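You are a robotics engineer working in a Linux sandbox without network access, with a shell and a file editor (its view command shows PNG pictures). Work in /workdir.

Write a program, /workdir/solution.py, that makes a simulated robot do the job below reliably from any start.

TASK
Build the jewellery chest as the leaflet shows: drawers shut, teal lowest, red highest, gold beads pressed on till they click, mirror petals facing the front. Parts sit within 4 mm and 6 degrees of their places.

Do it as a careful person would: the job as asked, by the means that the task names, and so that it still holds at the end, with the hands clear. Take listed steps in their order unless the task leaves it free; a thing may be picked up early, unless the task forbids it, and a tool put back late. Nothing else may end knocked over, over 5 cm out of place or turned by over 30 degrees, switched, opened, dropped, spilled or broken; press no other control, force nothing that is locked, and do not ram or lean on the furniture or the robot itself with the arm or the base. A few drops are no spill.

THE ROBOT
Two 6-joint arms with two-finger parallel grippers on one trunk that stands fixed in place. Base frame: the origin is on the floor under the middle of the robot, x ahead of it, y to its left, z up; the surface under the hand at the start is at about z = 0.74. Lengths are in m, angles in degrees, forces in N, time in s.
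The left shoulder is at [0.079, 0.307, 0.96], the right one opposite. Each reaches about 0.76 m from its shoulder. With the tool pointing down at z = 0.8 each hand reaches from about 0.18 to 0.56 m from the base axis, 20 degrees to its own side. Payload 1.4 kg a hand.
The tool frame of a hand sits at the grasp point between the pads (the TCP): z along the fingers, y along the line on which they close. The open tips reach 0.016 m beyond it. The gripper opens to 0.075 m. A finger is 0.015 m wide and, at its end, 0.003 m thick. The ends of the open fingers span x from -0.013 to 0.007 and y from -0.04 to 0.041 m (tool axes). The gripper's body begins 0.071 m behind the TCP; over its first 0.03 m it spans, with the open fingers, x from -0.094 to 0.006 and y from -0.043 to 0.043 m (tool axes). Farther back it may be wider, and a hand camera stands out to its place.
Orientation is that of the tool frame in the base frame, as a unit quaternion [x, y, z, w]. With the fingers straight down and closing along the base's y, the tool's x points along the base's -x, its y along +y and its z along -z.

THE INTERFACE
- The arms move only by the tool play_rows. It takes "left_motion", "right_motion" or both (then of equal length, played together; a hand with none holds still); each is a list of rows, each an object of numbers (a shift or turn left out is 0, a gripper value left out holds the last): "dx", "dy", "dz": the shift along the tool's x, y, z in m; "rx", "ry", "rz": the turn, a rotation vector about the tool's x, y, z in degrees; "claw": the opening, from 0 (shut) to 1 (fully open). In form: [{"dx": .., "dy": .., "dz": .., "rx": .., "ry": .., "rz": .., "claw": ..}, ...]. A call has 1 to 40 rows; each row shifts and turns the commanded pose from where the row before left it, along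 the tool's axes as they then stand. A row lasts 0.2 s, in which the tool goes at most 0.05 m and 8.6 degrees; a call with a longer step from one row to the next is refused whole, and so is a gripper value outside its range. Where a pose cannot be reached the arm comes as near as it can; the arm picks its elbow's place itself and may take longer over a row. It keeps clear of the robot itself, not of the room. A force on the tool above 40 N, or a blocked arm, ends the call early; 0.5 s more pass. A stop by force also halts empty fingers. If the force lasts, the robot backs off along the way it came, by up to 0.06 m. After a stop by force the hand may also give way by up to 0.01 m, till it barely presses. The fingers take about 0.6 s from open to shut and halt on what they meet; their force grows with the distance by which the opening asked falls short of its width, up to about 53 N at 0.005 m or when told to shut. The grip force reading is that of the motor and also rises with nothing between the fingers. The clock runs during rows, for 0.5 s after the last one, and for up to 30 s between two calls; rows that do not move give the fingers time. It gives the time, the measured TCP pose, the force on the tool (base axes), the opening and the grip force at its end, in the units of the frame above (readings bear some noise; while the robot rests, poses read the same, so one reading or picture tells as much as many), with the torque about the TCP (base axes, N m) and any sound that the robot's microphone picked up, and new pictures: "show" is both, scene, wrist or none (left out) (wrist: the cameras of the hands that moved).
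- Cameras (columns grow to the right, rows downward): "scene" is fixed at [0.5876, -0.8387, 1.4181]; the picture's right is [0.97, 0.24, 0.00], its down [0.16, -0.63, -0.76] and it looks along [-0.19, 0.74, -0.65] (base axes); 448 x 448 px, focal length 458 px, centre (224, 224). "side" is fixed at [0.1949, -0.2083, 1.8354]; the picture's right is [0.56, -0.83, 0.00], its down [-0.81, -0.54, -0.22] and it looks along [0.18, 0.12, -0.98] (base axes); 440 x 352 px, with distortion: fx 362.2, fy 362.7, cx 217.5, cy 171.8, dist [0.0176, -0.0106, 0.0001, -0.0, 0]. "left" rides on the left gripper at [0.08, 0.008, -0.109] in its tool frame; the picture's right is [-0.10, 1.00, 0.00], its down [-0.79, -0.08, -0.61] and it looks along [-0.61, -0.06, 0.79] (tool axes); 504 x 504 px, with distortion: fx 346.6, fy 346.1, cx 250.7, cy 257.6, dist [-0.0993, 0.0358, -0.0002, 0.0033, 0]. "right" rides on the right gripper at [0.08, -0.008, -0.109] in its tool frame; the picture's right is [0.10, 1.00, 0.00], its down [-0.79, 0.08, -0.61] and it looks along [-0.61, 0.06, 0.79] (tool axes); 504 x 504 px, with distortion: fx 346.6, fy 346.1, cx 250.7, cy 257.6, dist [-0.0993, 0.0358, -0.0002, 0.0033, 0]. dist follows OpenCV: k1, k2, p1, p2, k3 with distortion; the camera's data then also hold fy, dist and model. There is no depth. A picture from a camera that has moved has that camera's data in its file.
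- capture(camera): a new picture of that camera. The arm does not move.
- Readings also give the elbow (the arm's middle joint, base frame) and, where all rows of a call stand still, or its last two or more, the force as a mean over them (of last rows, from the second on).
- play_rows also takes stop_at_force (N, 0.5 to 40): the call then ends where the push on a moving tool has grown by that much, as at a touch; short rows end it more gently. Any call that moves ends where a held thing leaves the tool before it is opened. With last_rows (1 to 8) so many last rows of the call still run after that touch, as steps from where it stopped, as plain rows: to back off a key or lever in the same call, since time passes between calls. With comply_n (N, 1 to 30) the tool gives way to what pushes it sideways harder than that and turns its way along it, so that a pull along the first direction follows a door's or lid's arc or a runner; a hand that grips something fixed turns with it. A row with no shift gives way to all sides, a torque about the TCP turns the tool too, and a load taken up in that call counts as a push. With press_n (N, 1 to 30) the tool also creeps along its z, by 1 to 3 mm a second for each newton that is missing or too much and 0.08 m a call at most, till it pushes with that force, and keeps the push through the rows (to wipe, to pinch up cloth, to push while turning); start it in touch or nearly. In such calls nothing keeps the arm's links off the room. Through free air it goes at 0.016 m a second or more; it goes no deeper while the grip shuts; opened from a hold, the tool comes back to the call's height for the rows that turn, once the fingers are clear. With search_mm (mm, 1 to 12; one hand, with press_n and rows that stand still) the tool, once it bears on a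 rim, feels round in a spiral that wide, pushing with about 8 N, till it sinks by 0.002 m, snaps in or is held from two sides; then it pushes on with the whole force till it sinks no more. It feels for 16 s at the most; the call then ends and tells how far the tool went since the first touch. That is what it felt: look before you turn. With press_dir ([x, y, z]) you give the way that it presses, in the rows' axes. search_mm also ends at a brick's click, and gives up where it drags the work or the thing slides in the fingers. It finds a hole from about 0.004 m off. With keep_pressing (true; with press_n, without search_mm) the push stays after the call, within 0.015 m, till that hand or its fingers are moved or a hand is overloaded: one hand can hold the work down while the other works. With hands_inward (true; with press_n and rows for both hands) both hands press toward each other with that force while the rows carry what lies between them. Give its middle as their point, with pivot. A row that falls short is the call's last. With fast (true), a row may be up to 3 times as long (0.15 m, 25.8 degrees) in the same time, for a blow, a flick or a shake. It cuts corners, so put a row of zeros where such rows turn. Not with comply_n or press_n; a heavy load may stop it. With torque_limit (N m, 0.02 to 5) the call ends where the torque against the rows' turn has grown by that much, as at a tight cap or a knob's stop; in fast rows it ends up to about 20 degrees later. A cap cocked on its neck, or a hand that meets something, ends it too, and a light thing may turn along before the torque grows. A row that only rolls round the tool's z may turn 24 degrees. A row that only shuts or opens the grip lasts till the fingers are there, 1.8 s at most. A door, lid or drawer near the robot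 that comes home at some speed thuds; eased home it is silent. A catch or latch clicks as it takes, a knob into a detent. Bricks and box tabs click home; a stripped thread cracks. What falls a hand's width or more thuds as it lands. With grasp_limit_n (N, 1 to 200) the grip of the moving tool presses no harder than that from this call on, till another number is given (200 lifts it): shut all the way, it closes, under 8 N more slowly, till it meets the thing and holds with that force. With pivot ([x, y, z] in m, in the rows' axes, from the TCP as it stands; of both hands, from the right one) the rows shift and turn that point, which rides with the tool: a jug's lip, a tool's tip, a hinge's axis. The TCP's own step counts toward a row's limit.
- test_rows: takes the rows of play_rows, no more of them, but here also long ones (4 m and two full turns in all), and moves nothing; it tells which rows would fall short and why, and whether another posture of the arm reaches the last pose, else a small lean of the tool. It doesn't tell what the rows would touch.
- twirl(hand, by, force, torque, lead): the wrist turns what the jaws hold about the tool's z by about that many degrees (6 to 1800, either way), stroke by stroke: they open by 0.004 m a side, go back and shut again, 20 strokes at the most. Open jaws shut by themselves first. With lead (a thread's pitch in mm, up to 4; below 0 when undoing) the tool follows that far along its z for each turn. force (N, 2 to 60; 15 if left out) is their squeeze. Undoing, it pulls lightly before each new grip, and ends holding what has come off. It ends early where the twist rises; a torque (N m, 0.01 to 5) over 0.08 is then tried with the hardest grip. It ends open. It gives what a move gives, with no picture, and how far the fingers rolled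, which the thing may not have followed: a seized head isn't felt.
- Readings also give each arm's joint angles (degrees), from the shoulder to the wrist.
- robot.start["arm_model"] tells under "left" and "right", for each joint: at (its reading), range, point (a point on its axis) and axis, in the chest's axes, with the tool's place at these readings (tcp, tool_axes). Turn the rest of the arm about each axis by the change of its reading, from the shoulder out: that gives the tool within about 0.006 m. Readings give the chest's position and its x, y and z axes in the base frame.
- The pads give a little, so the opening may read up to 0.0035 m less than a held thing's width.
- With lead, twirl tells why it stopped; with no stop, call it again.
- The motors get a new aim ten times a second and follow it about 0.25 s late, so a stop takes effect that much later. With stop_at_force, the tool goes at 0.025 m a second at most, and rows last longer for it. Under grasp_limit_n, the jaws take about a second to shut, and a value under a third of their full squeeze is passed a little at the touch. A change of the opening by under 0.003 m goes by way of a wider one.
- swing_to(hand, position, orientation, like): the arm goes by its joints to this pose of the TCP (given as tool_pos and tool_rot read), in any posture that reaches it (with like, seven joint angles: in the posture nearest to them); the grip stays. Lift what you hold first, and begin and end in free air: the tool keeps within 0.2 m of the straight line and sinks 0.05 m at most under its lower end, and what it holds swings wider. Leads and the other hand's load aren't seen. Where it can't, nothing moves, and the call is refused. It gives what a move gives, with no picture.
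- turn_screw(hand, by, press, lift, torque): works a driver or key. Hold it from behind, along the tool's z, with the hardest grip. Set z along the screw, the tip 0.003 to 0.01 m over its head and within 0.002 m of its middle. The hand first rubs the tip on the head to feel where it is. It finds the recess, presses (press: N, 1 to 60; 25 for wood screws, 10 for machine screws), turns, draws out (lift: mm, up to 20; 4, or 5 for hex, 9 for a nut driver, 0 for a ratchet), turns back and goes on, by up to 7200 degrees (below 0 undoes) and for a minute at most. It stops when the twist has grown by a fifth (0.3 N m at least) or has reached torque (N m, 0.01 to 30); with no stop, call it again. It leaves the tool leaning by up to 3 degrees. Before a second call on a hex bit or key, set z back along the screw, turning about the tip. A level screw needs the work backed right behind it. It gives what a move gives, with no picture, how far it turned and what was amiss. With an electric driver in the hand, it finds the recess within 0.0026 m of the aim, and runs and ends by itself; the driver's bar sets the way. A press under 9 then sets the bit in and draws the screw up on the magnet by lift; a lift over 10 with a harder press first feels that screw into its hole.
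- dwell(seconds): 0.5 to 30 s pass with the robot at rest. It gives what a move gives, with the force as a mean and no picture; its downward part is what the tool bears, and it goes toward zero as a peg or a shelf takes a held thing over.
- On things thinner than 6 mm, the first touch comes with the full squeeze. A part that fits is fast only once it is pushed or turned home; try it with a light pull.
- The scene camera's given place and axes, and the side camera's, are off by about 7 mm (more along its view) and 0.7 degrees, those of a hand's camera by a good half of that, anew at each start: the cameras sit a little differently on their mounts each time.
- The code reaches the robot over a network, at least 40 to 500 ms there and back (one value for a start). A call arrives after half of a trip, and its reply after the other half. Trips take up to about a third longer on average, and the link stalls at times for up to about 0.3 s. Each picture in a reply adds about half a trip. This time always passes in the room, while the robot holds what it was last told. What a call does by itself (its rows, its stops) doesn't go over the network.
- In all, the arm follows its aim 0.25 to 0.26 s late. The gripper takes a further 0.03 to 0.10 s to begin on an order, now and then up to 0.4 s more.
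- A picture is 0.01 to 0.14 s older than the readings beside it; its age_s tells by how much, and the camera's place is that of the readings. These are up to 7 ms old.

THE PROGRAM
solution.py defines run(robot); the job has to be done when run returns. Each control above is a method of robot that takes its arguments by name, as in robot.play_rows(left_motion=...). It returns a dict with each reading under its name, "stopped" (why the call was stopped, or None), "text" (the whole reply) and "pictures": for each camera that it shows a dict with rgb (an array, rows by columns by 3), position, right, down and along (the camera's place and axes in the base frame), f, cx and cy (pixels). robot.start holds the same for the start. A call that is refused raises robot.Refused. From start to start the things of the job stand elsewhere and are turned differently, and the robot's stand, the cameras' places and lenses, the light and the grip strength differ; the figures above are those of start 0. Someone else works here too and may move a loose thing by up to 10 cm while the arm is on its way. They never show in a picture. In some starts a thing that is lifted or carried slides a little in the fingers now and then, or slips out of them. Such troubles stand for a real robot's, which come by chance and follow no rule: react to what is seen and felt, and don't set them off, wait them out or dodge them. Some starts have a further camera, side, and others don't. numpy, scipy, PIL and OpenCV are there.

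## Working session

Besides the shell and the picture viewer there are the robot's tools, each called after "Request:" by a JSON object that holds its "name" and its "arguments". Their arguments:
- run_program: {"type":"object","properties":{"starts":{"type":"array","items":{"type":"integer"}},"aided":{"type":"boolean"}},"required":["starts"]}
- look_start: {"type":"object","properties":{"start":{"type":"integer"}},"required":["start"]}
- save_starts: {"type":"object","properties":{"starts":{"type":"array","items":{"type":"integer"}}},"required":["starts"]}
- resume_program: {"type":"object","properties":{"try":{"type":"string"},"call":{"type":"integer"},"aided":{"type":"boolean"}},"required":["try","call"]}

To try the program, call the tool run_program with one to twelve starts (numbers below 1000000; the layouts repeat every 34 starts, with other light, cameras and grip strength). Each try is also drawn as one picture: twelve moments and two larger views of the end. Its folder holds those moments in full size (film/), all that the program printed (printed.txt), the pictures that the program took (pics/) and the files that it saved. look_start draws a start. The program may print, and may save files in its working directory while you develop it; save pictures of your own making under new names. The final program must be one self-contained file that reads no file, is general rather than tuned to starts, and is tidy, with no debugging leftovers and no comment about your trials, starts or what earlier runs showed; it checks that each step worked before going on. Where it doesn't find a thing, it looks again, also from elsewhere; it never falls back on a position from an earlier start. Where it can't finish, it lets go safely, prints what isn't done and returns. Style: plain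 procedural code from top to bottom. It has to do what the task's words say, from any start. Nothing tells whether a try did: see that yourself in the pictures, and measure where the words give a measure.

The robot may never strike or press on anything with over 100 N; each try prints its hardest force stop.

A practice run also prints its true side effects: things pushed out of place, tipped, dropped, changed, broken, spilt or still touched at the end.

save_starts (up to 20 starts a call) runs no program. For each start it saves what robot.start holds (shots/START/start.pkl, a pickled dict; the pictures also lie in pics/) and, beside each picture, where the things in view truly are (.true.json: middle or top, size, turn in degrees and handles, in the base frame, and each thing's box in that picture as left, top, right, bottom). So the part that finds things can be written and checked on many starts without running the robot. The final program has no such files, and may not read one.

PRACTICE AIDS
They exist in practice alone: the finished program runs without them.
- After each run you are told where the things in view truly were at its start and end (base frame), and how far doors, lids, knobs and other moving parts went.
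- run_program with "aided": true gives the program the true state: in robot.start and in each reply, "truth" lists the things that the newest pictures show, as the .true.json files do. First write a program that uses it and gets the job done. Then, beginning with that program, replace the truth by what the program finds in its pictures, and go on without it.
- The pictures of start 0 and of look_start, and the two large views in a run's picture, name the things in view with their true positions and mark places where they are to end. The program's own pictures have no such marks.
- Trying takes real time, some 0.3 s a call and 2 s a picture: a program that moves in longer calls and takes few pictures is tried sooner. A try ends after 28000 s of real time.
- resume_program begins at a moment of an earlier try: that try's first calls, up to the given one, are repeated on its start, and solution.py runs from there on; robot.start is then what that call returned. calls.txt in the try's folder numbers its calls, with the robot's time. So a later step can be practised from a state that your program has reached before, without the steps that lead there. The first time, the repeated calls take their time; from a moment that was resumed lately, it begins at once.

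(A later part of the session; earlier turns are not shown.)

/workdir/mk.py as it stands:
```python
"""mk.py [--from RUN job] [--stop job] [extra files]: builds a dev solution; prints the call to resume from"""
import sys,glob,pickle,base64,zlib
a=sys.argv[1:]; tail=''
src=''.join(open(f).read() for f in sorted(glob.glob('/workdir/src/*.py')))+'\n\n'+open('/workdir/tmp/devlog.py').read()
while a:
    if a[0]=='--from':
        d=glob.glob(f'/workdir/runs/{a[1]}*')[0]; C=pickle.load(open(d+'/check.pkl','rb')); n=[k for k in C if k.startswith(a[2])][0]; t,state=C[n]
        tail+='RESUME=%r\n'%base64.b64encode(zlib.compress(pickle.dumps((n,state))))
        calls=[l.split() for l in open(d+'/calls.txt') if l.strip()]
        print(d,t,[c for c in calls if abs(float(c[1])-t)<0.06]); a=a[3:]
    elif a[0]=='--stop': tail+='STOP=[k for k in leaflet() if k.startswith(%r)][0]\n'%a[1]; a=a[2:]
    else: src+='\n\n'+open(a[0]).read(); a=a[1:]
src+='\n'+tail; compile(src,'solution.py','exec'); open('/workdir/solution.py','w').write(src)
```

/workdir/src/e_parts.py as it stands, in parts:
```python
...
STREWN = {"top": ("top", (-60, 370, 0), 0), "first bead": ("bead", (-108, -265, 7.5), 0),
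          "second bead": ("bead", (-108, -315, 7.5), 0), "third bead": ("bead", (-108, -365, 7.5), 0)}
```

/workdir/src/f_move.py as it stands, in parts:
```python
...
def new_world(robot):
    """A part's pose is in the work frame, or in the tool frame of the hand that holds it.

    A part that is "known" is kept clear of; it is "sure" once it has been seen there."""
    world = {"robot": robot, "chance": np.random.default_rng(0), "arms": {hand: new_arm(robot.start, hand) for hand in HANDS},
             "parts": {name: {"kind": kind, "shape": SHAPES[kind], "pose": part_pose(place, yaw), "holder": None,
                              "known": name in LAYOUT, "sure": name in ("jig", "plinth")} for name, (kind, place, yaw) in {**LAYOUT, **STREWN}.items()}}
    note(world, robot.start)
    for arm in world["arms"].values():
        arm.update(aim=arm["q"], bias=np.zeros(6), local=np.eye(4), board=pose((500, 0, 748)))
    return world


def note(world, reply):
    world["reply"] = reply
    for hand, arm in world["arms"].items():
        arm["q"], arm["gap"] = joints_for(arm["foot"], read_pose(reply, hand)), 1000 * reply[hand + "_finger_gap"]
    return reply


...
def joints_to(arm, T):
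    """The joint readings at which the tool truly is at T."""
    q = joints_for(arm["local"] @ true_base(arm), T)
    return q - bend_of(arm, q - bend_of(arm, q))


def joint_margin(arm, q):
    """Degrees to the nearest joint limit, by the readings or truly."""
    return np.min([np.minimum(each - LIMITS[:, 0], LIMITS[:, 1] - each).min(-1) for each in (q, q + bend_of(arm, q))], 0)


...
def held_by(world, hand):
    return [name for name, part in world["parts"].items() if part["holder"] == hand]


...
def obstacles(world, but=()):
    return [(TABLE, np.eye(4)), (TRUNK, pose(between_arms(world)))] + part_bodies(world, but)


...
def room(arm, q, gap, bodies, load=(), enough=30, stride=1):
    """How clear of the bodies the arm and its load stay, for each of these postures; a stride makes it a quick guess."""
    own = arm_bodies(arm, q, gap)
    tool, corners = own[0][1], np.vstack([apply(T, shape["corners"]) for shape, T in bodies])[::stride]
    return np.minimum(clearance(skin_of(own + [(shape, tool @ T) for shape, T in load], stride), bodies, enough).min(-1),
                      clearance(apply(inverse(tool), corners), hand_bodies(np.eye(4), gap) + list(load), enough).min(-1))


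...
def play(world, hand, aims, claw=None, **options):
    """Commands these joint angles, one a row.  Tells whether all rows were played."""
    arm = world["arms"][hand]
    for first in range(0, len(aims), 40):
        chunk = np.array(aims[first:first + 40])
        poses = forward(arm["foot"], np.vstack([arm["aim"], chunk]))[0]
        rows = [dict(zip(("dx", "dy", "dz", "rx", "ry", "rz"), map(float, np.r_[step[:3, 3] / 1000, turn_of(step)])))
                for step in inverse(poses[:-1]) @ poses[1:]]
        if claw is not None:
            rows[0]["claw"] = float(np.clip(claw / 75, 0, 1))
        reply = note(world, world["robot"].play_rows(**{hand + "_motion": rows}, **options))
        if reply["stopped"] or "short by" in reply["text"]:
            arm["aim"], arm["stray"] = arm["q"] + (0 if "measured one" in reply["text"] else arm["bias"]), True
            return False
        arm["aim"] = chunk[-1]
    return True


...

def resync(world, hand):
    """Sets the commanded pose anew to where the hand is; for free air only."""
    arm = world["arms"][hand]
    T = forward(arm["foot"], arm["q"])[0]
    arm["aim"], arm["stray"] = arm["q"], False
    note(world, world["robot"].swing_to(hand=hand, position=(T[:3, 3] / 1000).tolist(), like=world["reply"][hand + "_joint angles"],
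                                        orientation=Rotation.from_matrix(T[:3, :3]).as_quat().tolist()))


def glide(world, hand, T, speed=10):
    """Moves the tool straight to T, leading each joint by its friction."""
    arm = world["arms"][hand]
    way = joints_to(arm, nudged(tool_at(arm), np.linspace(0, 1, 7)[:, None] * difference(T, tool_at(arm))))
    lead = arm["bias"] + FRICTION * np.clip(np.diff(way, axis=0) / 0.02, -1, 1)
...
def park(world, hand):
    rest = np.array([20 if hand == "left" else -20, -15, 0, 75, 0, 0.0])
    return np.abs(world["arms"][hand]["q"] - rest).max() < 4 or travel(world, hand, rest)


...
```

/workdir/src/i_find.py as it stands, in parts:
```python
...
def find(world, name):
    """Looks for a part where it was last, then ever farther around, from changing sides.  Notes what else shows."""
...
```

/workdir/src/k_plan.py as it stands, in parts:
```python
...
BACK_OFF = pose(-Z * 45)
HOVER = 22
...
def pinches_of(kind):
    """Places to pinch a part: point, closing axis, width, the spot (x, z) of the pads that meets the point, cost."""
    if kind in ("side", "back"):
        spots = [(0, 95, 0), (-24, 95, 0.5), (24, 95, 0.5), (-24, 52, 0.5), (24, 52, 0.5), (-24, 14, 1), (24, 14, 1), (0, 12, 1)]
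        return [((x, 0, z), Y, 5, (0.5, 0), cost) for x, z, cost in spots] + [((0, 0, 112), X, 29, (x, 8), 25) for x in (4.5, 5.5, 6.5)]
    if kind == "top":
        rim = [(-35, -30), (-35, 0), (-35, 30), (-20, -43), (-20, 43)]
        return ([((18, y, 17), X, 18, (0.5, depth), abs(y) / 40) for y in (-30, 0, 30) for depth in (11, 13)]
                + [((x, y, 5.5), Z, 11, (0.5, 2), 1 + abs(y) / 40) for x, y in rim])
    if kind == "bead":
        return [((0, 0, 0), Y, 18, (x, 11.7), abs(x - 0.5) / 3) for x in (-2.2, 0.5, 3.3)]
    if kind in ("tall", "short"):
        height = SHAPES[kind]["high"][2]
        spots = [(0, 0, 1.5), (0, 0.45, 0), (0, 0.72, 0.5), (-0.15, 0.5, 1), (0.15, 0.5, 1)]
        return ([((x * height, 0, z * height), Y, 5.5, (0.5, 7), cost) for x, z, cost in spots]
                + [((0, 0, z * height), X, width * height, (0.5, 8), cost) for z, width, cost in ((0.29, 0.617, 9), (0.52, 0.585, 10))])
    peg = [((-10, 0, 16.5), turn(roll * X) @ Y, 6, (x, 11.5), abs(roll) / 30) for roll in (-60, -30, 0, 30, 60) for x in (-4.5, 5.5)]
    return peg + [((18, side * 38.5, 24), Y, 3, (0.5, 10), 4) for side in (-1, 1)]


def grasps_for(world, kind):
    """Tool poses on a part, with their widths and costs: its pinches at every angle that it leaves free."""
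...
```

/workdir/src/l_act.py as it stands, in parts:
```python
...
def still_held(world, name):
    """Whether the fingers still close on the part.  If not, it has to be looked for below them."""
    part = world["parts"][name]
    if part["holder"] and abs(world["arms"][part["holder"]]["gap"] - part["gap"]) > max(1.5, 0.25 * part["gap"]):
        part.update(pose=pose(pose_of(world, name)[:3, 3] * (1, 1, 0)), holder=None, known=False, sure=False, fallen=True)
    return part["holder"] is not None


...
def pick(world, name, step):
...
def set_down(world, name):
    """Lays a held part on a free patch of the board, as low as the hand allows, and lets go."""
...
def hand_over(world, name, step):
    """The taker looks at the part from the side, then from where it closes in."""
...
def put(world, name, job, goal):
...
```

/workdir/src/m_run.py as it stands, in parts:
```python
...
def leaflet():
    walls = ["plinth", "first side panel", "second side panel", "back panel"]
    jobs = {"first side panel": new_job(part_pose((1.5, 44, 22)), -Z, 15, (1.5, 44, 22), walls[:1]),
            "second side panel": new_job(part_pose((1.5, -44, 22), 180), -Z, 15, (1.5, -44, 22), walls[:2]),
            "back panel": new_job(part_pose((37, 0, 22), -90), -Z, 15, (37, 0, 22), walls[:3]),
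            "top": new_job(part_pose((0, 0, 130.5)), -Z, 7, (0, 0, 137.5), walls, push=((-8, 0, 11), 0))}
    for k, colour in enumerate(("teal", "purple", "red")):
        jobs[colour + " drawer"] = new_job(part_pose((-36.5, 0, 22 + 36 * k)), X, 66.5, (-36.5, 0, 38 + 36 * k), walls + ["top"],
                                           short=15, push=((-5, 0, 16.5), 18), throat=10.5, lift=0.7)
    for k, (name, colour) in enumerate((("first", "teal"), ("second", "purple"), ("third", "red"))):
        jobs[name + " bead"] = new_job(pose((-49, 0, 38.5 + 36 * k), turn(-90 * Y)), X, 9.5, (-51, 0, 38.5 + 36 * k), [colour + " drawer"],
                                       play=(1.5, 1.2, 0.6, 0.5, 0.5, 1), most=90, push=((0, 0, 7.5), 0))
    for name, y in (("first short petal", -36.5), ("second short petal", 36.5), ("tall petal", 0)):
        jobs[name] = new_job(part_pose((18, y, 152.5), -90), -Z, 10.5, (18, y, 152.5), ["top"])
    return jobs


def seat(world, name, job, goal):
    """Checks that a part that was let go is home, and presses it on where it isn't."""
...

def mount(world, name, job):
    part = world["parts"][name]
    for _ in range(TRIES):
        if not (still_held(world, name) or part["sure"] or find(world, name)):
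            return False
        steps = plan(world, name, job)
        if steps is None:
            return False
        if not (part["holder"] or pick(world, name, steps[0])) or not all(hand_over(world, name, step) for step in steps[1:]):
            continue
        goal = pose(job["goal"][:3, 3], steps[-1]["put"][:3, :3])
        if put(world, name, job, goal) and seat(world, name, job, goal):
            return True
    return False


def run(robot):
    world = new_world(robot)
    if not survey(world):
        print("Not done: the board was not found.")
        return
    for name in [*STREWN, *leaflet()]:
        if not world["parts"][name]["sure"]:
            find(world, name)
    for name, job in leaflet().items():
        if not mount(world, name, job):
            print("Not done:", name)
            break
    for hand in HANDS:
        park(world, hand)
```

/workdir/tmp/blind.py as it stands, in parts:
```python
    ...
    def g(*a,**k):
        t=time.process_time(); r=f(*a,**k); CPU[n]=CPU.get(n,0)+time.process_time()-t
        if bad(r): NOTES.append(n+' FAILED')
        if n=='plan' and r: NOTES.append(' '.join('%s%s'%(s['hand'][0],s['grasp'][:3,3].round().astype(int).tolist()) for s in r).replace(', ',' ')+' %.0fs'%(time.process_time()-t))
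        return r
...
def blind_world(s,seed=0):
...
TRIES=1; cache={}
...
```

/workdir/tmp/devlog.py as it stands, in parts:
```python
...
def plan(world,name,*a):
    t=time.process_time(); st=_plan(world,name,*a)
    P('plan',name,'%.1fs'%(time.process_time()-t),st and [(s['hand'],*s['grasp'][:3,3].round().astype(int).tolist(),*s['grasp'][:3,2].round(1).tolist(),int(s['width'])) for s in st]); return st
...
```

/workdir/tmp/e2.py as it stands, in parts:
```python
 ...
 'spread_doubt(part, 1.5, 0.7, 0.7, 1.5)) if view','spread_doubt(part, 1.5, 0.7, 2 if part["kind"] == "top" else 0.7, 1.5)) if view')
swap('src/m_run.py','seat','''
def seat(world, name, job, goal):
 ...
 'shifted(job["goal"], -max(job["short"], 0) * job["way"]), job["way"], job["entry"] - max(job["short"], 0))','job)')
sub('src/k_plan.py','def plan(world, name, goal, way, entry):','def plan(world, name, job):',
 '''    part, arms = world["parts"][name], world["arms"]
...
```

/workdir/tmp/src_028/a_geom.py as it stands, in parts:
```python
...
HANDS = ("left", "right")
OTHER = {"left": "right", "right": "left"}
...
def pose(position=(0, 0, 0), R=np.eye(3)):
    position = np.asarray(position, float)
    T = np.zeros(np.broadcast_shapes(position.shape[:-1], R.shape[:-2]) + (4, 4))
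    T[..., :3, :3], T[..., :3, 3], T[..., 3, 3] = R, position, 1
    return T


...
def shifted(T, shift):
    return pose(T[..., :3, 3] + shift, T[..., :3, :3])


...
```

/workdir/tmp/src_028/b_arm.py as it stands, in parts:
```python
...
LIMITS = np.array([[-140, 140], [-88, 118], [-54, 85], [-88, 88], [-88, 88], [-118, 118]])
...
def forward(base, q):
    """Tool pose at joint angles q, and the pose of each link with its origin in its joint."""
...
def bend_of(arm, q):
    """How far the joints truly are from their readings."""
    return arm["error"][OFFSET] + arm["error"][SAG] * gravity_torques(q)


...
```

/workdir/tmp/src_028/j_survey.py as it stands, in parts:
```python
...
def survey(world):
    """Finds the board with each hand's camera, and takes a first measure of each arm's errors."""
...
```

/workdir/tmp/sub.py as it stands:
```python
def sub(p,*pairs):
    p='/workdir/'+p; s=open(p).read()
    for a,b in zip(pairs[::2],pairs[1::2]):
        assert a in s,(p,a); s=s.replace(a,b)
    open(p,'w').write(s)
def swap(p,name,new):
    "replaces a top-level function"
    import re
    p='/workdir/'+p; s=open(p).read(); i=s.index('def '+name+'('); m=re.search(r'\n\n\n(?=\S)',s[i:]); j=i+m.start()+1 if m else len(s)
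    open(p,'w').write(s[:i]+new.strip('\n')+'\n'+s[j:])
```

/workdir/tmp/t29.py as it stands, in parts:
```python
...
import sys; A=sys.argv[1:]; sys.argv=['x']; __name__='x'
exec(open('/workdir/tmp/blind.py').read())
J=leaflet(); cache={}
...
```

```bash
cd /workdir && cat > tmp/t31.py <<'E'
"plan internals: t31.py start job ..."
import sys; A=sys.argv[1:]; sys.argv=['x']; __name__='x'
exec(open('/workdir/tmp/blind.py').read())
J=leaflet(); cache={}
_m=meeting; _c=cheapest_chain
def meeting(w,n,g,h,t,wd):
    r=_m(w,n,g,h,t,wd); M.append((g[0],h[:3,3].round().astype(int).tolist(),h[:3,2].round(1).tolist(),t[:3,3].round().astype(int).tolist(),t[:3,2].round(1).tolist(),r is not None)); return r
def cheapest_chain(s,sw,e):
    L.append((s,sw,e)); return _c(s,sw,e)
for s,job in zip(A[::2],A[1::2]):
    w,org=blind_world(int(s)); w.update(cache); n=[k for k in J if k.startswith(job)][0]; M=[]; L=[]
    for k in list(J)[:list(J).index(n)]: w['parts'][k]['pose']=J[k]['goal']
    for h in HANDS: a=w['arms'][h]; a['q']=a['aim']=np.array([20 if h=='left' else -20,-15,0,75,0,0.])
    r=plan(w,n,J[n]); G,W,C=grasps_for(w,w['parts'][n]['kind'])
    print(s,n,len(G),'ok' if r else 'FAIL','iters',len(L),'meetings',len(M),sum(m[-1] for m in M))
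    for k in (0,-1): print('  finite',{h:(int(np.isfinite(L[k][0][h]).sum()),int(np.isfinite(L[k][2][h]).sum())) for h in HANDS})
    st,sw,e=L[-1]
    for h in HANDS:
        for i in np.argsort(e[h])[:4]:
            if e[h][i]<np.inf: print('  put',h,G[i][:3,3].round(),G[i][:3,2].round(1),G[i][:3,0].round(1),'%.1f'%e[h][i],'partners',np.isfinite(L[0][1][OTHER[h]][:,i]).sum())
    for m in M[:3]+M[-3:]: print('   ',m)
    cache={k:v for k,v in w.items() if 'grasps' in k}
E
OMP_NUM_THREADS=1 python tmp/t31.py 12 tall 4 tall 1 teal | cut -c1-200
```

```text
12 tall petal 336 FAIL iters 13 meetings 0 0
  finite {'left': (48, 7), 'right': (5, 10)}
  finite {'left': (48, 3), 'right': (5, 2)}
  put left [ 0. -8. 21.] [0. 1. 0.] [ 0.  0. -1.] 7.4 partners 0
  put left [ 0. -8. 23.] [ 0.   1.  -0.3] [ 0.  -0.3 -1. ] 15.1 partners 0
  put left [ 0. -7. 24.] [ 0.   0.9 -0.5] [ 0.  -0.5 -0.9] 20.0 partners 0
  put right [ 0. -8. 21.] [0. 1. 0.] [ 0.  0. -1.] 6.5 partners 0
  put right [ 0. -8. 23.] [ 0.   1.  -0.3] [ 0.  -0.3 -1. ] 15.1 partners 0
4 tall petal 336 FAIL iters 16 meetings 0 0
  finite {'left': (27, 14), 'right': (34, 6)}
  finite {'left': (27, 2), 'right': (34, 3)}
  put left [ 0. -8. 21.] [0. 1. 0.] [ 0.  0. -1.] 6.5 partners 0
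  put left [ 0. -8. 23.] [ 0.   1.  -0.3] [ 0.  -0.3 -1. ] 16.9 partners 0
  put right [ 0. -8. 21.] [0. 1. 0.] [ 0.  0. -1.] 7.9 partners 0
  put right [ 0. -8. 23.] [ 0.   1.  -0.3] [ 0.  -0.3 -1. ] 15.1 partners 0
  put right [ 0. -7. 24.] [ 0.   0.9 -0.5] [ 0.  -0.5 -0.9] 20.0 partners 0
1 teal drawer 95 FAIL iters 22 meetings 0 0
  finite {'left': (7, 12), 'right': (20, 9)}
  finite {'left': (7, 0), 'right': (20, 0)}
```

```bash
cd /workdir && python - <<'E'
import sys; sys.path.insert(0,'tmp')
from sub import *
sub('src/k_plan.py','(0, 0.72, 0.5), (-0.15','(0, 0.7, 0.5), (0, 0.82, 1.5), (-0.15')
E
cat > tmp/t32.py <<'E'
import sys; A=sys.argv[1:]; sys.argv=['x']; __name__='x'
exec(open('/workdir/tmp/blind.py').read())
J=leaflet()
for s,job in zip(A[::2],A[1::2]):
    w,org=blind_world(int(s)); n=[k for k in J if k.startswith(job)][0]
    for k in list(J)[:list(J).index(n)]: w['parts'][k]['pose']=J[k]['goal']
    j=J[n]; goal=shifted(j['goal'],-j['short']*j['way']); G,W,C=grasps_for(w,w['parts'][n]['kind']); B=obstacles(w,[n]); names=['table','trunk']+[k for k in w['parts'] if k!=n]
    out=[]
    for h,a in w['arms'].items():
        T=goal@G; q=joints_to(a,np.stack([T,T@BACK_OFF,shifted(T,-(j['entry']-j['short']+HOVER+3)*j['way'])])); m=joint_margin(a,q).min(0)
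        for i in np.nonzero(m>-15)[0]:
            r=[room(a,q[:,i],W[i]+8,[b]) for b in B]; k=np.argmin([x.min() for x in r])
            qq=np.vstack([q[:,i],q[:,i]+bend_of(a,q[:,i])]); mm=np.minimum(qq-LIMITS[:,0],LIMITS[:,1]-qq).min(0)
            out.append((min(m[i],r[k].min()),'%s w%d z%s x%s m%.0f(j%d) r%.0f %s@%d'%(h[0],W[i],T[i][:3,2].round(2),T[i][:3,0].round(1),m[i],mm.argmin()+1,r[k].min(),names[k],r[k].argmin())))
    for o in sorted(out,reverse=True)[:16]: print(o[1])
    print(len(G),'flipped',(G[:,0,0]>0).sum())
E
OMP_NUM_THREADS=1 python tmp/t32.py 1 teal
```

```text
l w6 z[ 0.38 -0.46 -0.8 ] x[0.9 0.2 0.3] m-1(j6) r5 trunk@2
l w6 z[ 0.5   0.   -0.87] x[0.9 0.  0.5] m-2(j6) r10 trunk@2
l w6 z[ 0.38  0.   -0.92] x[0.9 0.  0.4] m-3(j6) r11 plinth@0
l w6 z[ 0.87  0.   -0.5 ] x[-0.5  0.  -0.9] m32(j5) r-3 trunk@2
r w6 z[ 0.87  0.   -0.5 ] x[-0.5  0.  -0.9] m18(j3) r-3 trunk@2
l w6 z[ 0.26 -0.84 -0.48] x[1.  0.2 0.1] m5(j6) r-3 tall petal@1
l w6 z[ 0.61  0.   -0.79] x[0.8 0.  0.6] m-2(j6) r-3 trunk@2
l w6 z[ 0.26  0.   -0.97] x[1.  0.  0.3] m-4(j6) r11 plinth@0
l w6 z[ 0.26 -0.48 -0.84] x[1.  0.1 0.2] m-4(j6) r8 plinth@0
l w6 z[ 0.13 -0.86 -0.5 ] x[1.  0.1 0.1] m0(j6) r-5 tall petal@0
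l w6 z[ 0.13  0.   -0.99] x[1.  0.  0.1] m-5(j6) r8 top@0
r w6 z[ 0.38 -0.8  -0.46] x[0.9 0.3 0.2] m-2(j4) r-6 trunk@2
l w6 z[-0.   -0.87 -0.5 ] x[ 1. -0. -0.] m-6(j6) r-6 tall petal@1
l w6 z[ 0.  0. -1.] x[1. 0. 0.] m-7(j6) r-2 top@0
l w6 z[ 0.13 -0.5  -0.86] x[1.  0.1 0.1] m-8(j6) r-1 top@0
l w6 z[ 0.87  0.25 -0.43] x[-0.5  0.4 -0.8] m24(j5) r-8 trunk@2
95 flipped 59
```

```bash
cd /workdir && python - <<'E'
import sys; sys.path.insert(0,'tmp')
from sub import *
sub('src/m_run.py','''    for k, colour in enumerate(("teal", "purple", "red")):
''','''    for k, (colour, short) in enumerate((("teal", 34), ("purple", 15), ("red", 15))):
''','short=15, push=((-5','short=short, push=((-5')
sub('src/k_plan.py','[((18, side * 38.5, 24), Y, 3, (0.5, 10), 4) for side in (-1, 1)]','[((x, side * 38.5, 24), Y, 3, (0.5, 10), 4) for side in (-1, 1) for x in (18, 26)]')
sub('tmp/t32.py','[:16]','[:6]')
E
OMP_NUM_THREADS=1 python tmp/t32.py 1 teal 1 purple 6 teal 6 purple;  OMP_NUM_THREADS=1 python tmp/t31.py 12 tall 4 tall 1 teal | cut -c1-200 | grep -v '^  '
```

```text
l w6 z[ 0.38 -0.46 -0.8 ] x[0.9 0.2 0.3] m1(j6) r5 trunk@2
l w6 z[ 0.5   0.   -0.87] x[0.9 0.  0.5] m0(j6) r10 trunk@2
r w3 z[ 0.79  0.   -0.61] x[-0.6  0.  -0.8] m20(j3) r0 second side panel@0
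r w3 z[ 0.79  0.   -0.61] x[-0.6  0.  -0.8] m35(j3) r-0 first side panel@0
l w3 z[ 0.79  0.   -0.61] x[-0.6  0.  -0.8] m43(j5) r-0 first side panel@0
l w3 z[ 0.79  0.   -0.61] x[-0.6  0.  -0.8] m40(j3) r-0 second side panel@0
139 flipped 81
l w6 z[ 0.26 -0.84 -0.48] x[1.  0.2 0.1] m5(j6) r15 tall petal@1
l w6 z[ 0.38 -0.8  -0.46] x[0.9 0.3 0.2] m9(j6) r5 trunk@2
l w6 z[ 0.61 -0.4  -0.69] x[0.8 0.3 0.5] m2(j6) r2 trunk@2
l w6 z[ 0.5  -0.43 -0.75] x[0.9 0.3 0.4] m1(j6) r17 trunk@2
l w6 z[ 0.13 -0.86 -0.5 ] x[1.  0.1 0.1] m0(j6) r13 tall petal@1
l w6 z[ 0.38 -0.46 -0.8 ] x[0.9 0.2 0.3] m-1(j6) r18 teal drawer@0
139 flipped 81
l w6 z[ 0.38 -0.46 -0.8 ] x[0.9 0.2 0.3] m4(j6) r4 trunk@2
l w6 z[ 0.5   0.   -0.87] x[0.9 0.  0.5] m3(j6) r10 trunk@2
l w6 z[ 0.38  0.   -0.92] x[0.9 0.  0.4] m2(j6) r21 trunk@2
l w6 z[ 0.26 -0.48 -0.84] x[1.  0.1 0.2] m2(j6) r8 top@0
l w6 z[ 0.26  0.   -0.97] x[1.  0.  0.3] m1(j6) r23 top@0
r w3 z[ 0.79  0.   -0.61] x[-0.6  0.  -0.8] m25(j3) r0 first side panel@0
139 flipped 81
l w6 z[ 0.26 -0.84 -0.48] x[1.  0.2 0.1] m8(j6) r15 tall petal@1
l w6 z[ 0.13 -0.86 -0.5 ] x[1.  0.1 0.1] m4(j6) r13 tall petal@1
l w6 z[ 0.38 -0.8  -0.46] x[0.9 0.3 0.2] m11(j6) r4 trunk@2
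l w6 z[ 0.5  -0.43 -0.75] x[0.9 0.3 0.4] m4(j6) r13 trunk@2
l w6 z[ 0.38 -0.46 -0.8 ] x[0.9 0.2 0.3] m2(j6) r18 teal drawer@0
l w6 z[ 0.61 -0.4  -0.69] x[0.8 0.3 0.5] m5(j6) r2 trunk@2
139 flipped 81
12 tall petal 384 ok iters 4 meetings 2 2
4 tall petal 384 ok iters 3 meetings 2 2
1 teal drawer 139 FAIL iters 33 meetings 0 0
```

```bash
cd /workdir && python - <<'E'
import sys; sys.path.insert(0,'tmp')
from sub import *
sub('src/k_plan.py','[((x, side * 38.5, 24), Y, 3, (0.5, 10), 4) for side in (-1, 1) for x in (18, 26)]','[((x, side * 38.5, z), Y, 3, (0.5, 10), 4) for side in (-1, 1) for x, z in ((18, 24), (21, 26.5))]')
sub('src/m_run.py','("teal", 34), ("purple", 15)','("teal", 35), ("purple", 15)')
E
OMP_NUM_THREADS=1 python tmp/t32.py 1 teal 6 teal;  OMP_NUM_THREADS=1 python tmp/t31.py 1 teal 6 teal | cut -c1-200 
```

```text
r w3 z[ 0.79  0.   -0.61] x[-0.6  0.  -0.8] m19(j3) r6 second side panel@0
r w3 z[ 0.79  0.   -0.61] x[-0.6  0.  -0.8] m35(j3) r6 first side panel@0
l w3 z[ 0.79  0.   -0.61] x[-0.6  0.  -0.8] m42(j5) r6 first side panel@0
l w3 z[ 0.79  0.   -0.61] x[-0.6  0.  -0.8] m40(j5) r6 second side panel@0
l w6 z[ 0.38 -0.46 -0.8 ] x[0.9 0.2 0.3] m1(j6) r5 trunk@2
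l w6 z[ 0.5   0.   -0.87] x[0.9 0.  0.5] m1(j6) r10 trunk@2
141 flipped 81
r w3 z[ 0.79  0.   -0.61] x[-0.6  0.  -0.8] m24(j3) r6 first side panel@0
l w3 z[ 0.79  0.   -0.61] x[-0.6  0.  -0.8] m41(j5) r6 first side panel@0
l w3 z[ 0.79  0.   -0.61] x[-0.6  0.  -0.8] m17(j3) r6 second side panel@0
l w6 z[ 0.38 -0.46 -0.8 ] x[0.9 0.2 0.3] m4(j6) r4 trunk@2
l w6 z[ 0.5   0.   -0.87] x[0.9 0.  0.5] m3(j6) r10 trunk@2
l w6 z[ 0.38  0.   -0.92] x[0.9 0.  0.4] m3(j6) r21 trunk@2
141 flipped 81
1 teal drawer 141 ok iters 25 meetings 2 1
  finite {'left': (7, 25), 'right': (42, 19)}
  finite {'left': (7, 9), 'right': (42, 18)}
  put left [13. 38. 33.] [ 0.8  0.  -0.6] [-0.6  0.  -0.8] 5.0 partners 23
  put left [ 13. -38.  33.] [ 0.8  0.  -0.6] [-0.6  0.  -0.8] 5.0 partners 22
  put left [-22.   0.  18.] [ 0.9  0.  -0.5] [-0.5  0.  -0.9] 7.9 partners 26
  put left [-22.   1.  18.] [ 0.9 -0.2 -0.4] [-0.5 -0.4 -0.8] 8.4 partners 50
  put right [-22.   0.  20.] [ 0.8  0.  -0.6] [-0.6  0.  -0.8] 0.6 partners 18
  put right [-21.   0.  21.] [ 0.7  0.  -0.7] [-0.7  0.  -0.7] 0.6 partners 12
  put right [-21.   0.  23.] [ 0.6  0.  -0.8] [-0.8  0.  -0.6] 0.6 partners 6
  put right [-22.   2.  19.] [ 0.8 -0.3 -0.5] [-0.6 -0.4 -0.7] 1.1 partners 46
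    ('r', [25, 38, 36], [-0.4, 0.0, -0.9], [13, -38, 33], [0.8, 0.0, -0.6], False)
    ('r', [25, -38, 36], [-0.4, 0.0, -0.9], [13, 38, 33], [0.8, 0.0, -0.6], True)
    ('r', [25, 38, 36], [-0.4, 0.0, -0.9], [13, -38, 33], [0.8, 0.0, -0.6], False)
    ('r', [25, -38, 36], [-0.4, 0.0, -0.9], [13, 38, 33], [0.8, 0.0, -0.6], True)
6 teal drawer 141 ok iters 30 meetings 7 1
  finite {'left': (6, 27), 'right': (42, 19)}
  finite {'left': (6, 14), 'right': (42, 19)}
  put left [-21.   0.  23.] [ 0.6  0.  -0.8] [-0.8  0.  -0.6] 0.6 partners 6
  put left [-21.   0.  22.] [ 0.6  0.  -0.8] [0.8 0.  0.6] 3.3 partners 20
  put left [-21.   0.  24.] [ 0.5  0.  -0.9] [0.9 0.  0.5] 3.3 partners 16
  put left [-22.   0.  21.] [ 0.7  0.  -0.7] [0.7 0.  0.7] 3.4 partners 26
  put right [-21.   0.  21.] [ 0.7  0.  -0.7] [-0.7  0.  -0.7] 0.6 partners 12
  put right [-21.   0.  23.] [ 0.6  0.  -0.8] [-0.8  0.  -0.6] 0.6 partners 6
  put right [-22.   2.  19.] [ 0.8 -0.3 -0.5] [-0.6 -0.4 -0.7] 1.1 partners 46
  put right [-21.   2.  21.] [ 0.7 -0.4 -0.6] [-0.7 -0.4 -0.6] 1.1 partners 41
    ('r', [18, -38, 34], [0.0, 0.0, -1.0], [-18, 5, 25], [0.3, -0.5, -0.8], False)
    ('r', [21, -38, 36], [0.0, 0.0, -1.0], [-18, 5, 25], [0.3, -0.5, -0.8], False)
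    ('r', [17, -38, 34], [0.1, 0.0, -1.0], [-18, 5, 25], [0.3, -0.5, -0.8], False)
    ('r', [20, -38, 36], [0.1, 0.0, -1.0], [-18, 5, 25], [0.3, -0.5, -0.8], False)
    ('r', [23, -38, 36], [-0.1, 0.0, -1.0], [-18, 5, 25], [0.3, -0.5, -0.8], False)
    ('r', [21, -38, 34], [-0.3, 0.0, -1.0], [-18, 5, 25], [0.3, -0.5, -0.8], True)
```

```bash
cd /workdir && python - <<'E'
import sys; sys.path.insert(0,'tmp')
from sub import *
swap('src/m_run.py','mount','''
def mount(world, name, job):
    """Brings one part to its place, beginning anew from where it is after each mishap."""
    part = world["parts"][name]
    for _ in range(TRIES):
        if not (still_held(world, name) or part["sure"] or find(world, name)):
            return False
        steps = plan(world, name, job)
        if steps is None and part["holder"]:
            set_down(world, name)
        elif steps and (part["holder"] or pick(world, name, steps[0])) and all(hand_over(world, name, step) for step in steps[1:]):
            goal = pose(job["goal"][:3, 3], steps[-1]["put"][:3, :3])
            if put(world, name, job, goal) and seat(world, name, job, goal):
                return True
    return False
''')
swap('src/m_run.py','run','''
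def run(robot):
    world, jobs = new_world(robot), leaflet()
    if survey(world):
        for name in [*STREWN, *jobs]:
            if not world["parts"][name]["sure"]:
                find(world, name)
        for name in list(jobs):
            if not mount(world, name, jobs[name]):
                break
            del jobs[name]
    for hand in HANDS:
        for name in held_by(world, hand):
            set_down(world, name)
        park(world, hand)
    print("Not done: " + ", ".join(jobs) if jobs else "The chest is built.")
''')
sub('src/f_move.py','''        reply = note(world, world["robot"].play_rows(**{hand + "_motion": rows}, **options))
''','''        try:
            reply = note(world, world["robot"].play_rows(**{hand + "_motion": rows}, **options))
        except world["robot"].Refused:
            return False
''')
swap('src/f_move.py','resync','''
def resync(world, hand):
    """Sets the commanded pose anew to where the hand is; for free air only."""
    arm = world["arms"][hand]
    T = forward(arm["foot"], arm["q"])[0]
    try:
        reply = world["robot"].swing_to(hand=hand, position=(T[:3, 3] / 1000).tolist(), like=world["reply"][hand + "_joint angles"],
                                        orientation=Rotation.from_matrix(T[:3, :3]).as_quat().tolist())
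    except world["robot"].Refused:
        return
    arm["aim"], arm["stray"] = arm["q"], False
    note(world, reply)
''')
sub('src/f_move.py','arm.update(aim=arm["q"], bias','arm.update(aim=arm["q"], stray=True, bias')
E
(OMP_NUM_THREADS=1 python tmp/blind.py 1 -v > tmp/blind1.txt 2>&1 &) ; OMP_NUM_THREADS=1 python tmp/blind.py 4 -v | cut -c1-200; sleep 30; cut -c1-200 tmp/blind1.txt
```

```text
4 [ 553. -150.  748.] [-493.  150.  212.] robot 794s looks 72 cpu {'travel': 42, 'viewpoint': 25, 'plan': 26}
   first side panel   ok r[0 0 95] 2s
   second side panel  ok l[-24 0 95] r[24 0 95] 1s
   back panel         ok r[24 0 95] l[-24 0 52] r[0 1 122] 3s
   top                ok l[18 3 30] r[-19 -45 6] l[-37 0 6] 3s
   teal drawer        ok r[-21 0 23] 2s
   purple drawer      ok r[-21 0 21] 2s
   red drawer         ok r[-21 0 23] 2s
   first bead         ok r[-4 0 11] 3s
   second bead        ok r[1 0 12] 2s
   third bead         ok r[1 0 12] 3s
   first short petal  ok r[0 -4 31] 2s
   second short petal ok l[-13 0 25] 1s
   tall petal         ok l[-1 0 55] r[7 0 -2] l[-7 0 57] 2s
```

```bash
cd /workdir && sleep 20; cut -c1-200 tmp/blind1.txt; cat > tmp/plans.py <<'E'
"plans only, on many layouts"
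import sys; A=sys.argv[1:]; sys.argv=['x']; __name__='x'
exec(open('/workdir/tmp/blind.py').read())
J=leaflet(); cache={}
for s in map(int,A):
    w,org=blind_world(s%34,seed=s); w.update(cache); out=[]
    for h in HANDS: a=w['arms'][h]; a['q']=a['aim']=np.array([20 if h=='left' else -20,-15,0,75,0,0.])
    for n,j in J.items():
        r=plan(w,n,j); out.append(''.join(x['hand'][0] if x['width']<25 else x['hand'][0].upper() for x in r) if r else 'FAIL'); w['parts'][n]['pose']=j['goal']
    print(s,org[:2].round(),' '.join(out),flush=True); cache={k:v for k,v in w.items() if 'grasps' in k}
E
python mk.py; (OMP_NUM_THREADS=1 nohup python tmp/plans.py $(seq 34 67) > tmp/plans.txt 2>&1 &)
```

```text
1 [ 453. -100.  748.] [-393.  100.  212.] robot 850s looks 73 cpu {'travel': 61, 'viewpoint': 32, 'plan': 29}
   first side panel   ok l[0 0 95] 2s
   second side panel  ok r[-24 0 95] l[24 0 95] 1s | look_aslant FAILED
   back panel         ok l[0 0 95] 2s
   top                ok l[18 0 28] r[-34 32 6] l[-36 -31 6] r[18 -4 29] 3s
   teal drawer        ok r[25 38 36] l[13 -38 33] 2s
   purple drawer      ok r[18 -38 34] l[-18 8 21] 3s
   red drawer         ok r[-21 0 23] 2s
   first bead         ok r[5 0 11] 2s
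   second bead        ok r[-2 0 12] 2s
   third bead         ok r[1 0 12] 3s
   first short petal  ok r[0 0 27] 2s
   second short petal ok r[0 -4 31] 2s
   tall petal         ok r[0 0 55] l[-7 0 -2] r[5 0 54] 3s
```

Request:
{"name": "run_program", "arguments": {"starts": [35,38,36,41], "aided": false}}

```text
start 35: the program ran to its end; ended at 642 s after 252 calls; force stops 0; side effects: none; picture: runs/031_start35/film.png
truly, at the start (base frame, m): chest side panel middle [0.48, 0.031, 0.816], turned 0.0 degrees; chest side panel middle [0.48, 0.089, 0.816], turned 0.0 degrees; chest back panel middle [0.48, 0.151, 0.816], turned 0.0 degrees; marble chest top middle [0.372, 0.259, 0.759], turned -20.0 degrees; teal chest drawer middle [0.353, -0.265, 0.765], turned -90.0 degrees; purple chest drawer middle [0.483, -0.265, 0.765], turned -90.0 degrees; red chest drawer middle [0.483, -0.395, 0.765], turned -90.0 degrees; tall crest petal middle [0.341, 0.034, 0.791], turned 0.0 degrees; short crest petal middle [0.34, 0.092, 0.779], turned 0.0 degrees; short crest petal middle [0.34, 0.15, 0.779], turned 0.0 degrees; gold drawer bead middle [0.345, -0.365, 0.755], turned -90.0 degrees; gold drawer bead middle [0.345, -0.415, 0.755], turned -90.0 degrees; gold drawer bead middle [0.345, -0.465, 0.755], turned -90.0 degrees; grey project board middle [0.405, -0.1, 0.753], turned -90.0 degrees; marble chest plinth middle [0.453, -0.1, 0.759], turned -90.0 degrees
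truly, at the end (base frame, m): chest side panel middle [0.456, -0.06, 0.82], turned 0.0 degrees; chest side panel middle [0.455, -0.14, 0.82], turned 179.0 degrees; chest back panel middle [0.491, -0.101, 0.82], turned -91.0 degrees; marble chest top middle [0.457, -0.1, 0.889], turned -90.0 degrees; teal chest drawer middle [0.41, -0.101, 0.787], turned -90.0 degrees; purple chest drawer middle [0.483, -0.265, 0.765], turned -90.0 degrees; red chest drawer middle [0.483, -0.395, 0.765], turned -90.0 degrees; tall crest petal middle [0.341, 0.034, 0.791], turned 0.0 degrees; short crest petal middle [0.34, 0.092, 0.779], turned 0.0 degrees; short crest petal middle [0.34, 0.15, 0.779], turned 0.0 degrees; gold drawer bead middle [0.345, -0.365, 0.755], turned -90.0 degrees; gold drawer bead middle [0.345, -0.415, 0.755], turned -90.0 degrees; gold drawer bead middle [0.345, -0.465, 0.755], turned -90.0 degrees
Not done: teal drawer, purple drawer, red drawer, first bead, second bead, third bead, first short petal, second short petal, tall petal

start 38: the program ran to its end; ended at 1515 s after 617 calls; force stops 0; side effects: none; picture: runs/031_start38/film.png
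truly, at the start (base frame, m): chest side panel middle [0.58, -0.019, 0.816], turned 0.0 degrees; chest side panel middle [0.58, 0.039, 0.816], turned 0.0 degrees; chest back panel middle [0.58, 0.101, 0.816], turned 0.0 degrees; marble chest top middle [0.428, 0.206, 0.759], turned 27.0 degrees; teal chest drawer middle [0.453, -0.315, 0.765], turned -90.0 degrees; purple chest drawer middle [0.583, -0.315, 0.765], turned -90.0 degrees; red chest drawer middle [0.583, -0.445, 0.765], turned -90.0 degrees; tall crest petal middle [0.441, -0.016, 0.791], turned 0.0 degrees; short crest petal middle [0.44, 0.042, 0.779], turned 0.0 degrees; short crest petal middle [0.44, 0.1, 0.779], turned 0.0 degrees; gold drawer bead middle [0.445, -0.415, 0.755], turned -90.0 degrees; gold drawer bead middle [0.445, -0.465, 0.755], turned -90.0 degrees; gold drawer bead middle [0.445, -0.515, 0.755], turned -90.0 degrees
truly, at the end (base frame, m): chest side panel middle [0.562, -0.109, 0.82], turned 0.0 degrees; chest side panel middle [0.562, -0.189, 0.82], turned -179.0 degrees; chest back panel middle [0.597, -0.149, 0.82], turned -90.0 degrees; marble chest top middle [0.563, -0.149, 0.889], turned -90.0 degrees; teal chest drawer middle [0.551, -0.15, 0.787], turned -90.0 degrees; purple chest drawer middle [0.551, -0.15, 0.823], turned -90.0 degrees; red chest drawer middle [0.55, -0.15, 0.859], turned -89.0 degrees; tall crest petal middle [0.556, -0.043, 0.761], turned -143.0 degrees; short crest petal middle [0.579, -0.185, 0.917], turned -90.0 degrees; short crest petal middle [0.579, -0.112, 0.917], turned -90.0 degrees; gold drawer bead middle [0.511, -0.15, 0.823], turned 90.0 degrees; gold drawer bead middle [0.51, -0.15, 0.787], turned 90.0 degrees; gold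 drawer bead middle [0.51, -0.15, 0.859], turned 91.0 degrees
Not done: tall petal
The chest is built.

start 36: the program ran to its end; ended at 516 s after 203 calls; force stops 0; side effects: none; picture: runs/031_start36/film.png
truly, at the start (base frame, m): chest side panel middle [0.53, 0.031, 0.816], turned 0.0 degrees; chest side panel middle [0.53, 0.089, 0.816], turned 0.0 degrees; chest back panel middle [0.53, 0.151, 0.816], turned 0.0 degrees; marble chest top middle [0.501, 0.281, 0.759], turned -125.0 degrees; teal chest drawer middle [0.403, -0.265, 0.765], turned -90.0 degrees; purple chest drawer middle [0.533, -0.265, 0.765], turned -90.0 degrees; red chest drawer middle [0.533, -0.395, 0.765], turned -90.0 degrees; tall crest petal middle [0.391, 0.034, 0.791], turned 0.0 degrees; short crest petal middle [0.39, 0.092, 0.779], turned 0.0 degrees; short crest petal middle [0.39, 0.15, 0.779], turned 0.0 degrees; gold drawer bead middle [0.395, -0.365, 0.755], turned -90.0 degrees; gold drawer bead middle [0.395, -0.415, 0.755], turned -90.0 degrees; gold drawer bead middle [0.38, -0.446, 0.755], turned 0.0 degrees; grey project board middle [0.455, -0.1, 0.753], turned -90.0 degrees; marble chest plinth middle [0.503, -0.1, 0.759], turned -90.0 degrees
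truly, at the end (base frame, m): chest side panel middle [0.504, -0.06, 0.82], turned 0.0 degrees; chest side panel middle [0.504, -0.14, 0.82], turned 180.0 degrees; chest back panel middle [0.54, -0.1, 0.82], turned 90.0 degrees; marble chest top middle [0.506, -0.1, 0.889], turned -90.0 degrees; teal chest drawer middle [0.403, -0.265, 0.765], turned -90.0 degrees; purple chest drawer middle [0.533, -0.265, 0.765], turned -90.0 degrees; red chest drawer middle [0.533, -0.395, 0.765], turned -90.0 degrees; tall crest petal middle [0.391, 0.034, 0.791], turned 0.0 degrees; short crest petal middle [0.39, 0.092, 0.779], turned 0.0 degrees; short crest petal middle [0.39, 0.15, 0.779], turned 0.0 degrees; gold drawer bead middle [0.395, -0.365, 0.755], turned -90.0 degrees; gold drawer bead middle [0.395, -0.415, 0.755], turned -90.0 degrees; gold drawer bead middle [0.38, -0.446, 0.755], turned 0.0 degrees
Not done: teal drawer, purple drawer, red drawer, first bead, second bead, third bead, first short petal, second short petal, tall petal

start 41: the program ran to its end; ended at 459 s after 169 calls; force stops 0; side effects: none; picture: runs/031_start41/film.png
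truly, at the start (base frame, m): chest side panel middle [0.53, 0.081, 0.816], turned 0.0 degrees; chest side panel middle [0.53, 0.139, 0.816], turned 0.0 degrees; chest back panel middle [0.53, 0.201, 0.816], turned 0.0 degrees; marble chest top middle [0.431, 0.351, 0.759], turned -119.0 degrees; teal chest drawer middle [0.403, -0.215, 0.765], turned -90.0 degrees; purple chest drawer middle [0.533, -0.215, 0.765], turned -90.0 degrees; red chest drawer middle [0.533, -0.345, 0.765], turned -90.0 degrees; tall crest petal middle [0.391, 0.084, 0.791], turned 0.0 degrees; short crest petal middle [0.39, 0.142, 0.779], turned 0.0 degrees; short crest petal middle [0.39, 0.2, 0.779], turned 0.0 degrees; gold drawer bead middle [0.407, -0.305, 0.755], turned -28.0 degrees; gold drawer bead middle [0.395, -0.365, 0.755], turned -90.0 degrees; gold drawer bead middle [0.395, -0.415, 0.755], turned -90.0 degrees; grey project board middle [0.455, -0.05, 0.753], turned -90.0 degrees; marble chest plinth middle [0.503, -0.05, 0.759], turned -90.0 degrees
truly, at the end (base frame, m): chest side panel middle [0.516, -0.005, 0.827], turned 0.0 degrees; chest side panel middle [0.58, -0.045, 0.767], turned 147.0 degrees; chest back panel middle [0.539, -0.429, 0.768], turned 17.0 degrees; marble chest top middle [0.431, 0.351, 0.759], turned -118.0 degrees; teal chest drawer middle [0.403, -0.215, 0.765], turned -90.0 degrees; purple chest drawer middle [0.533, -0.215, 0.765], turned -90.0 degrees; red chest drawer middle [0.533, -0.345, 0.765], turned -90.0 degrees; tall crest petal middle [0.391, 0.084, 0.791], turned 0.0 degrees; short crest petal middle [0.39, 0.142, 0.779], turned 0.0 degrees; short crest petal middle [0.39, 0.2, 0.779], turned 0.0 degrees; gold drawer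 bead middle [0.407, -0.305, 0.755], turned -28.0 degrees; gold drawer bead middle [0.395, -0.365, 0.755], turned -90.0 degrees; gold drawer bead middle [0.395, -0.415, 0.755], turned -90.0 degrees
Not done: back panel, top, teal drawer, purple drawer, red drawer, first bead, second bead, third bead, first short petal, second short petal, tall petal
```

```bash
cd /workdir; cat tmp/plans.txt | grep -c . ; grep FAIL tmp/plans.txt; W=150 ./lg 031_start38 "===== first bead" 400 | awk '/===== second bead/{exit} 1'; grep '!!' runs/031*/log.txt | cut -c1-260
```

```text
34
872 ===== first bead
872 plan first bead 2.1s [('right', -4, 0, 11, 0.5, 0.0, -0.9, 18)]
872 > pick first bead
 883 look#58 r  [0.5 -1 1.9 0.3 -0.3 0.1]
 883 fit 58 bead [1.1 -0.6 0.1 0 0 0] 1.00
  890 claw right 0.00 -> 16.40
892 > put first bead T[-49 0 38.5 -127.3 0 127.3]
 909 > take_aim first bead T[-49 0 38.5 -127.3 0 127.3]
  916 look#59 l  [0.5 1 0 0 0.1 0.1]
  916 look#60 r  [-0.3 1 0.3 0 0.1 0.3]
  916 fit 60 teal [1.1 -0.3 0.1 0.1 0 0.1] 0.96
  916 fit 59 teal [2.6 -0.8 0.6 0 0.2 1.5] 0.94
  916 fit 60 59 bead [-7.5 -0.1 -0.5 0 0 0] 0.88
 925 > peck first bead T[-49 0 38.5 -127.3 0 127.3] arr
  927 !! None ['heard: snap']
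  927 stroke r [2.8 0.7 -0.9 -0.5 0.2 0.3]  tip [2.7 0.7 -0.9]
  927 > rub right [1 0 0] -3
  932 !! None ['heard: pop']
  932 stroke r [2.6 0.1 -1 -0.5 0.8 0.4]  tip [2.6 0.2 -1.1]
  932 > rub right [1 0 0] -3
   934 !! None ['heard: snap']
  936 stroke r [2.7 -0.6 -0.7 -0.6 0.6 0.4]  tip [2.6 -0.6 -0.8]
  936 > rub right [1 0 0] -3
  941 !! None ['heard: pop']
  941 stroke r [2.7 -0.5 -1.5 -0.8 0.8 0.2]  tip [2.6 -0.5 -1.7]
  941 > rub right [1 0 0] -3
   944 !! None ['heard: snap']
  944 pecked [-6.4 -0.1 -0.9 -1.3 1.3 0.4]
 944 < peck False 
 948 > take_aim first bead T[-49 0 38.5 -127.3 0 127.3]
  954 look#61 l  [-0.8 0.8 0.2 0 -0.1 0.2]
  954 look#62 r  [-0.9 0.3 0.3 0 0.1 0.4]
  954 fit 62 teal [0 -6.3 -0.3 0.4 -0.1 -0.5] 0.69
  954 fit 61 teal [0.6 1.3 -0.5 -0.2 -0.1 -0.3] 0.46
  954 fit 62 61 bead [0.5 0 0.3 0 0 0] 0.90
 960 !! None ['heard: pop']
 965 > peck first bead T[-49 0 38.5 -127.3 0 127.3] arr
  967 stroke r [-0.2 -2.3 -7.4 -1.2 1.8 0.1]  tip [-0.3 -2.4 -7.7]
  967 > rub right [1 0 0] -3
  972 stroke r [-3.1 -0.8 -4.3 -1 2.3 0.2]  tip [-3.3 -0.8 -4.7]
  972 > rub right [1 0 0] -3
  977 stroke r [0 -2.5 4.9 -1.3 0.8 -0.4]  tip [0 -2.7 4.7]
  977 > rub right [1 0 0] -3
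  982 stroke r [-2.3 0.5 -5.3 -1.3 2.3 0.4]  tip [-2.4 0.5 -5.7]
  982 > rub right [1 0 0] -3
  984 pecked [-8.9 0.1 -7 -1.9 2.7 0.6]
 984 < peck False 
 990 > take_aim first bead T[-49 0 38.5 -127.3 0 127.3]
  994 look#63 l  [-1.7 0.4 0.2 0.1 -0.1 0.2]
  994 look#64 r  [-0.9 0.5 0.3 0.1 0.1 0.3]
  994 fit 64 teal [-0.1 0.2 0.1 0.1 0 0.2] 0.97
  994 fit 63 teal [-1.3 -1.2 0.5 0.1 0 0.6] 0.70
  994 fit 64 63 bead [1.5 0.1 0 0 0 0] 0.74
 998 > peck first bead T[-49 0 38.5 -127.3 0 127.3] arr
  1000 stroke r [4.5 -0.9 -0.6 -0.3 0.6 0]  tip [4.4 -0.9 -0.8]
  1000 > rub right [1 0 0] -3
   1003 !! None ['heard: snap']
  1003 pecked [-3.9 -1 -0.1 -1 0.9 0.3]
 1003 > drive first bead T[-49 0 38.5 -127.3 0 127.3]
  1003 shove 5.85
  1004   push [-0.1 -0.2 -0.1 -0.3 0.5 0.1] lead [6 -0.3 -2.8 0 0 0.3] F [-8.0, -0.8, 5.2]
  1004   push [0.2 -0.3 -0.2 -0.4 0.7 0.2] lead [9.6 -0.2 -2.7 0.2 -0.3 0.1] F [-12.6, -0.5, 6.9]
  1005   push [0.7 -0.4 -0.7 -0.9 1 0.2] lead [13.3 -0.2 -2.2 0.9 -0.9 0] F [-19.6, -2.5, 13.2]
  1006   push [5.7 0.2 -0.7 -1 0.7 0.1] lead [12.6 -0.9 -1.9 1.3 -1.1 0.1] F [-13.7, -1.8, 8.8]
  1007   push [6 0.2 -0.8 -0.9 0.8 0.1] lead [16.3 -1 -1.6 1.5 -1.4 0] F [-17.0, -2.2, 11.4]
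  1010 claw right 38.40 -> 38.50
1012 > seat first bead T[-49 0 38.5 -127.3 0 127.3]
 1012 look#65 l  [-6.4 0.6 0.2 0.1 0 -0.1]
 1012 fit 65 teal [0 -0.7 0.6 0.2 0 1.3] 0.88
 1012 fit 65 bead [0.3 -0.1 0.8 0 0 0] 0.65
 1012 inspect -0.27 [0.3 -0.1 0.8 0 0 0]
runs/031_start35/log.txt:  585 !! None ["left hand out of reach, approached as far as the arm can: row 2 (row 2: the arm would meet the robot's body; short by 0.004 m and 0.0 degrees)"] [-70.1 43 12.3 4.8 53.7 -53.8] [-20.5 -14.8 -0.2 75.4 0.4 -0.9]
runs/031_start36/log.txt: 483 !! None ["right hand out of reach, approached as far as the arm can: row 1 (row 1: the arm would meet the robot's body; short by 0.008 m and 1.0 degrees)"] [-23.4 30.9 -26.9 55.2 -27.6 37.3] [9.6 -1.7 68.5 -10.2 -5.3 8.3]
runs/031_start36/log.txt: 498 !! None ["right hand out of reach, approached as far as the arm can: row 2 (row 2: the arm would meet the robot's body; short by 0.006 m and 0.0 degrees)"] [19.6 -15 0 74.9 -0.3 -0.4] [8.4 -2.2 67.6 -8.5 -4.1 7]
runs/031_start36/log.txt: 511 !! None ["right hand out of reach, approached as far as the arm can: row 2 (row 2: the arm would meet the robot's body; short by 0.006 m and 0.0 degrees)"] [19.7 -15 0.1 74.9 -0.3 -0.3] [8.9 -2.1 67.7 -8.8 -4.8 7.4]
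runs/031_start38/log.txt:  927 !! None ['heard: snap']
runs/031_start38/log.txt:  932 !! None ['heard: pop']
runs/031_start38/log.txt:   934 !! None ['heard: snap']
runs/031_start38/log.txt:  941 !! None ['heard: pop']
runs/031_start38/log.txt:   944 !! None ['heard: snap']
runs/031_start38/log.txt: 960 !! None ['heard: pop']
runs/031_start38/log.txt:   1003 !! None ['heard: snap']
runs/031_start38/log.txt:  1064 !! None ['heard: snap']
runs/031_start38/log.txt:  1127 !! None ['heard: snap']
runs/031_start38/log.txt:  1344 !! None ['left hand out of reach, approached as far as the arm can: row 7 (row 7: joint 6 at its end (1 is at the shoulder); short by 0.006 m and 0.0 degrees)'] [-13.4 32.4 37.4 -22.6 -78.6 -118.6] [34.8 5.8 50.3 -54.3 44 -23.7]
runs/031_start38/log.txt:  1494 !! None ['heard: thud']
```

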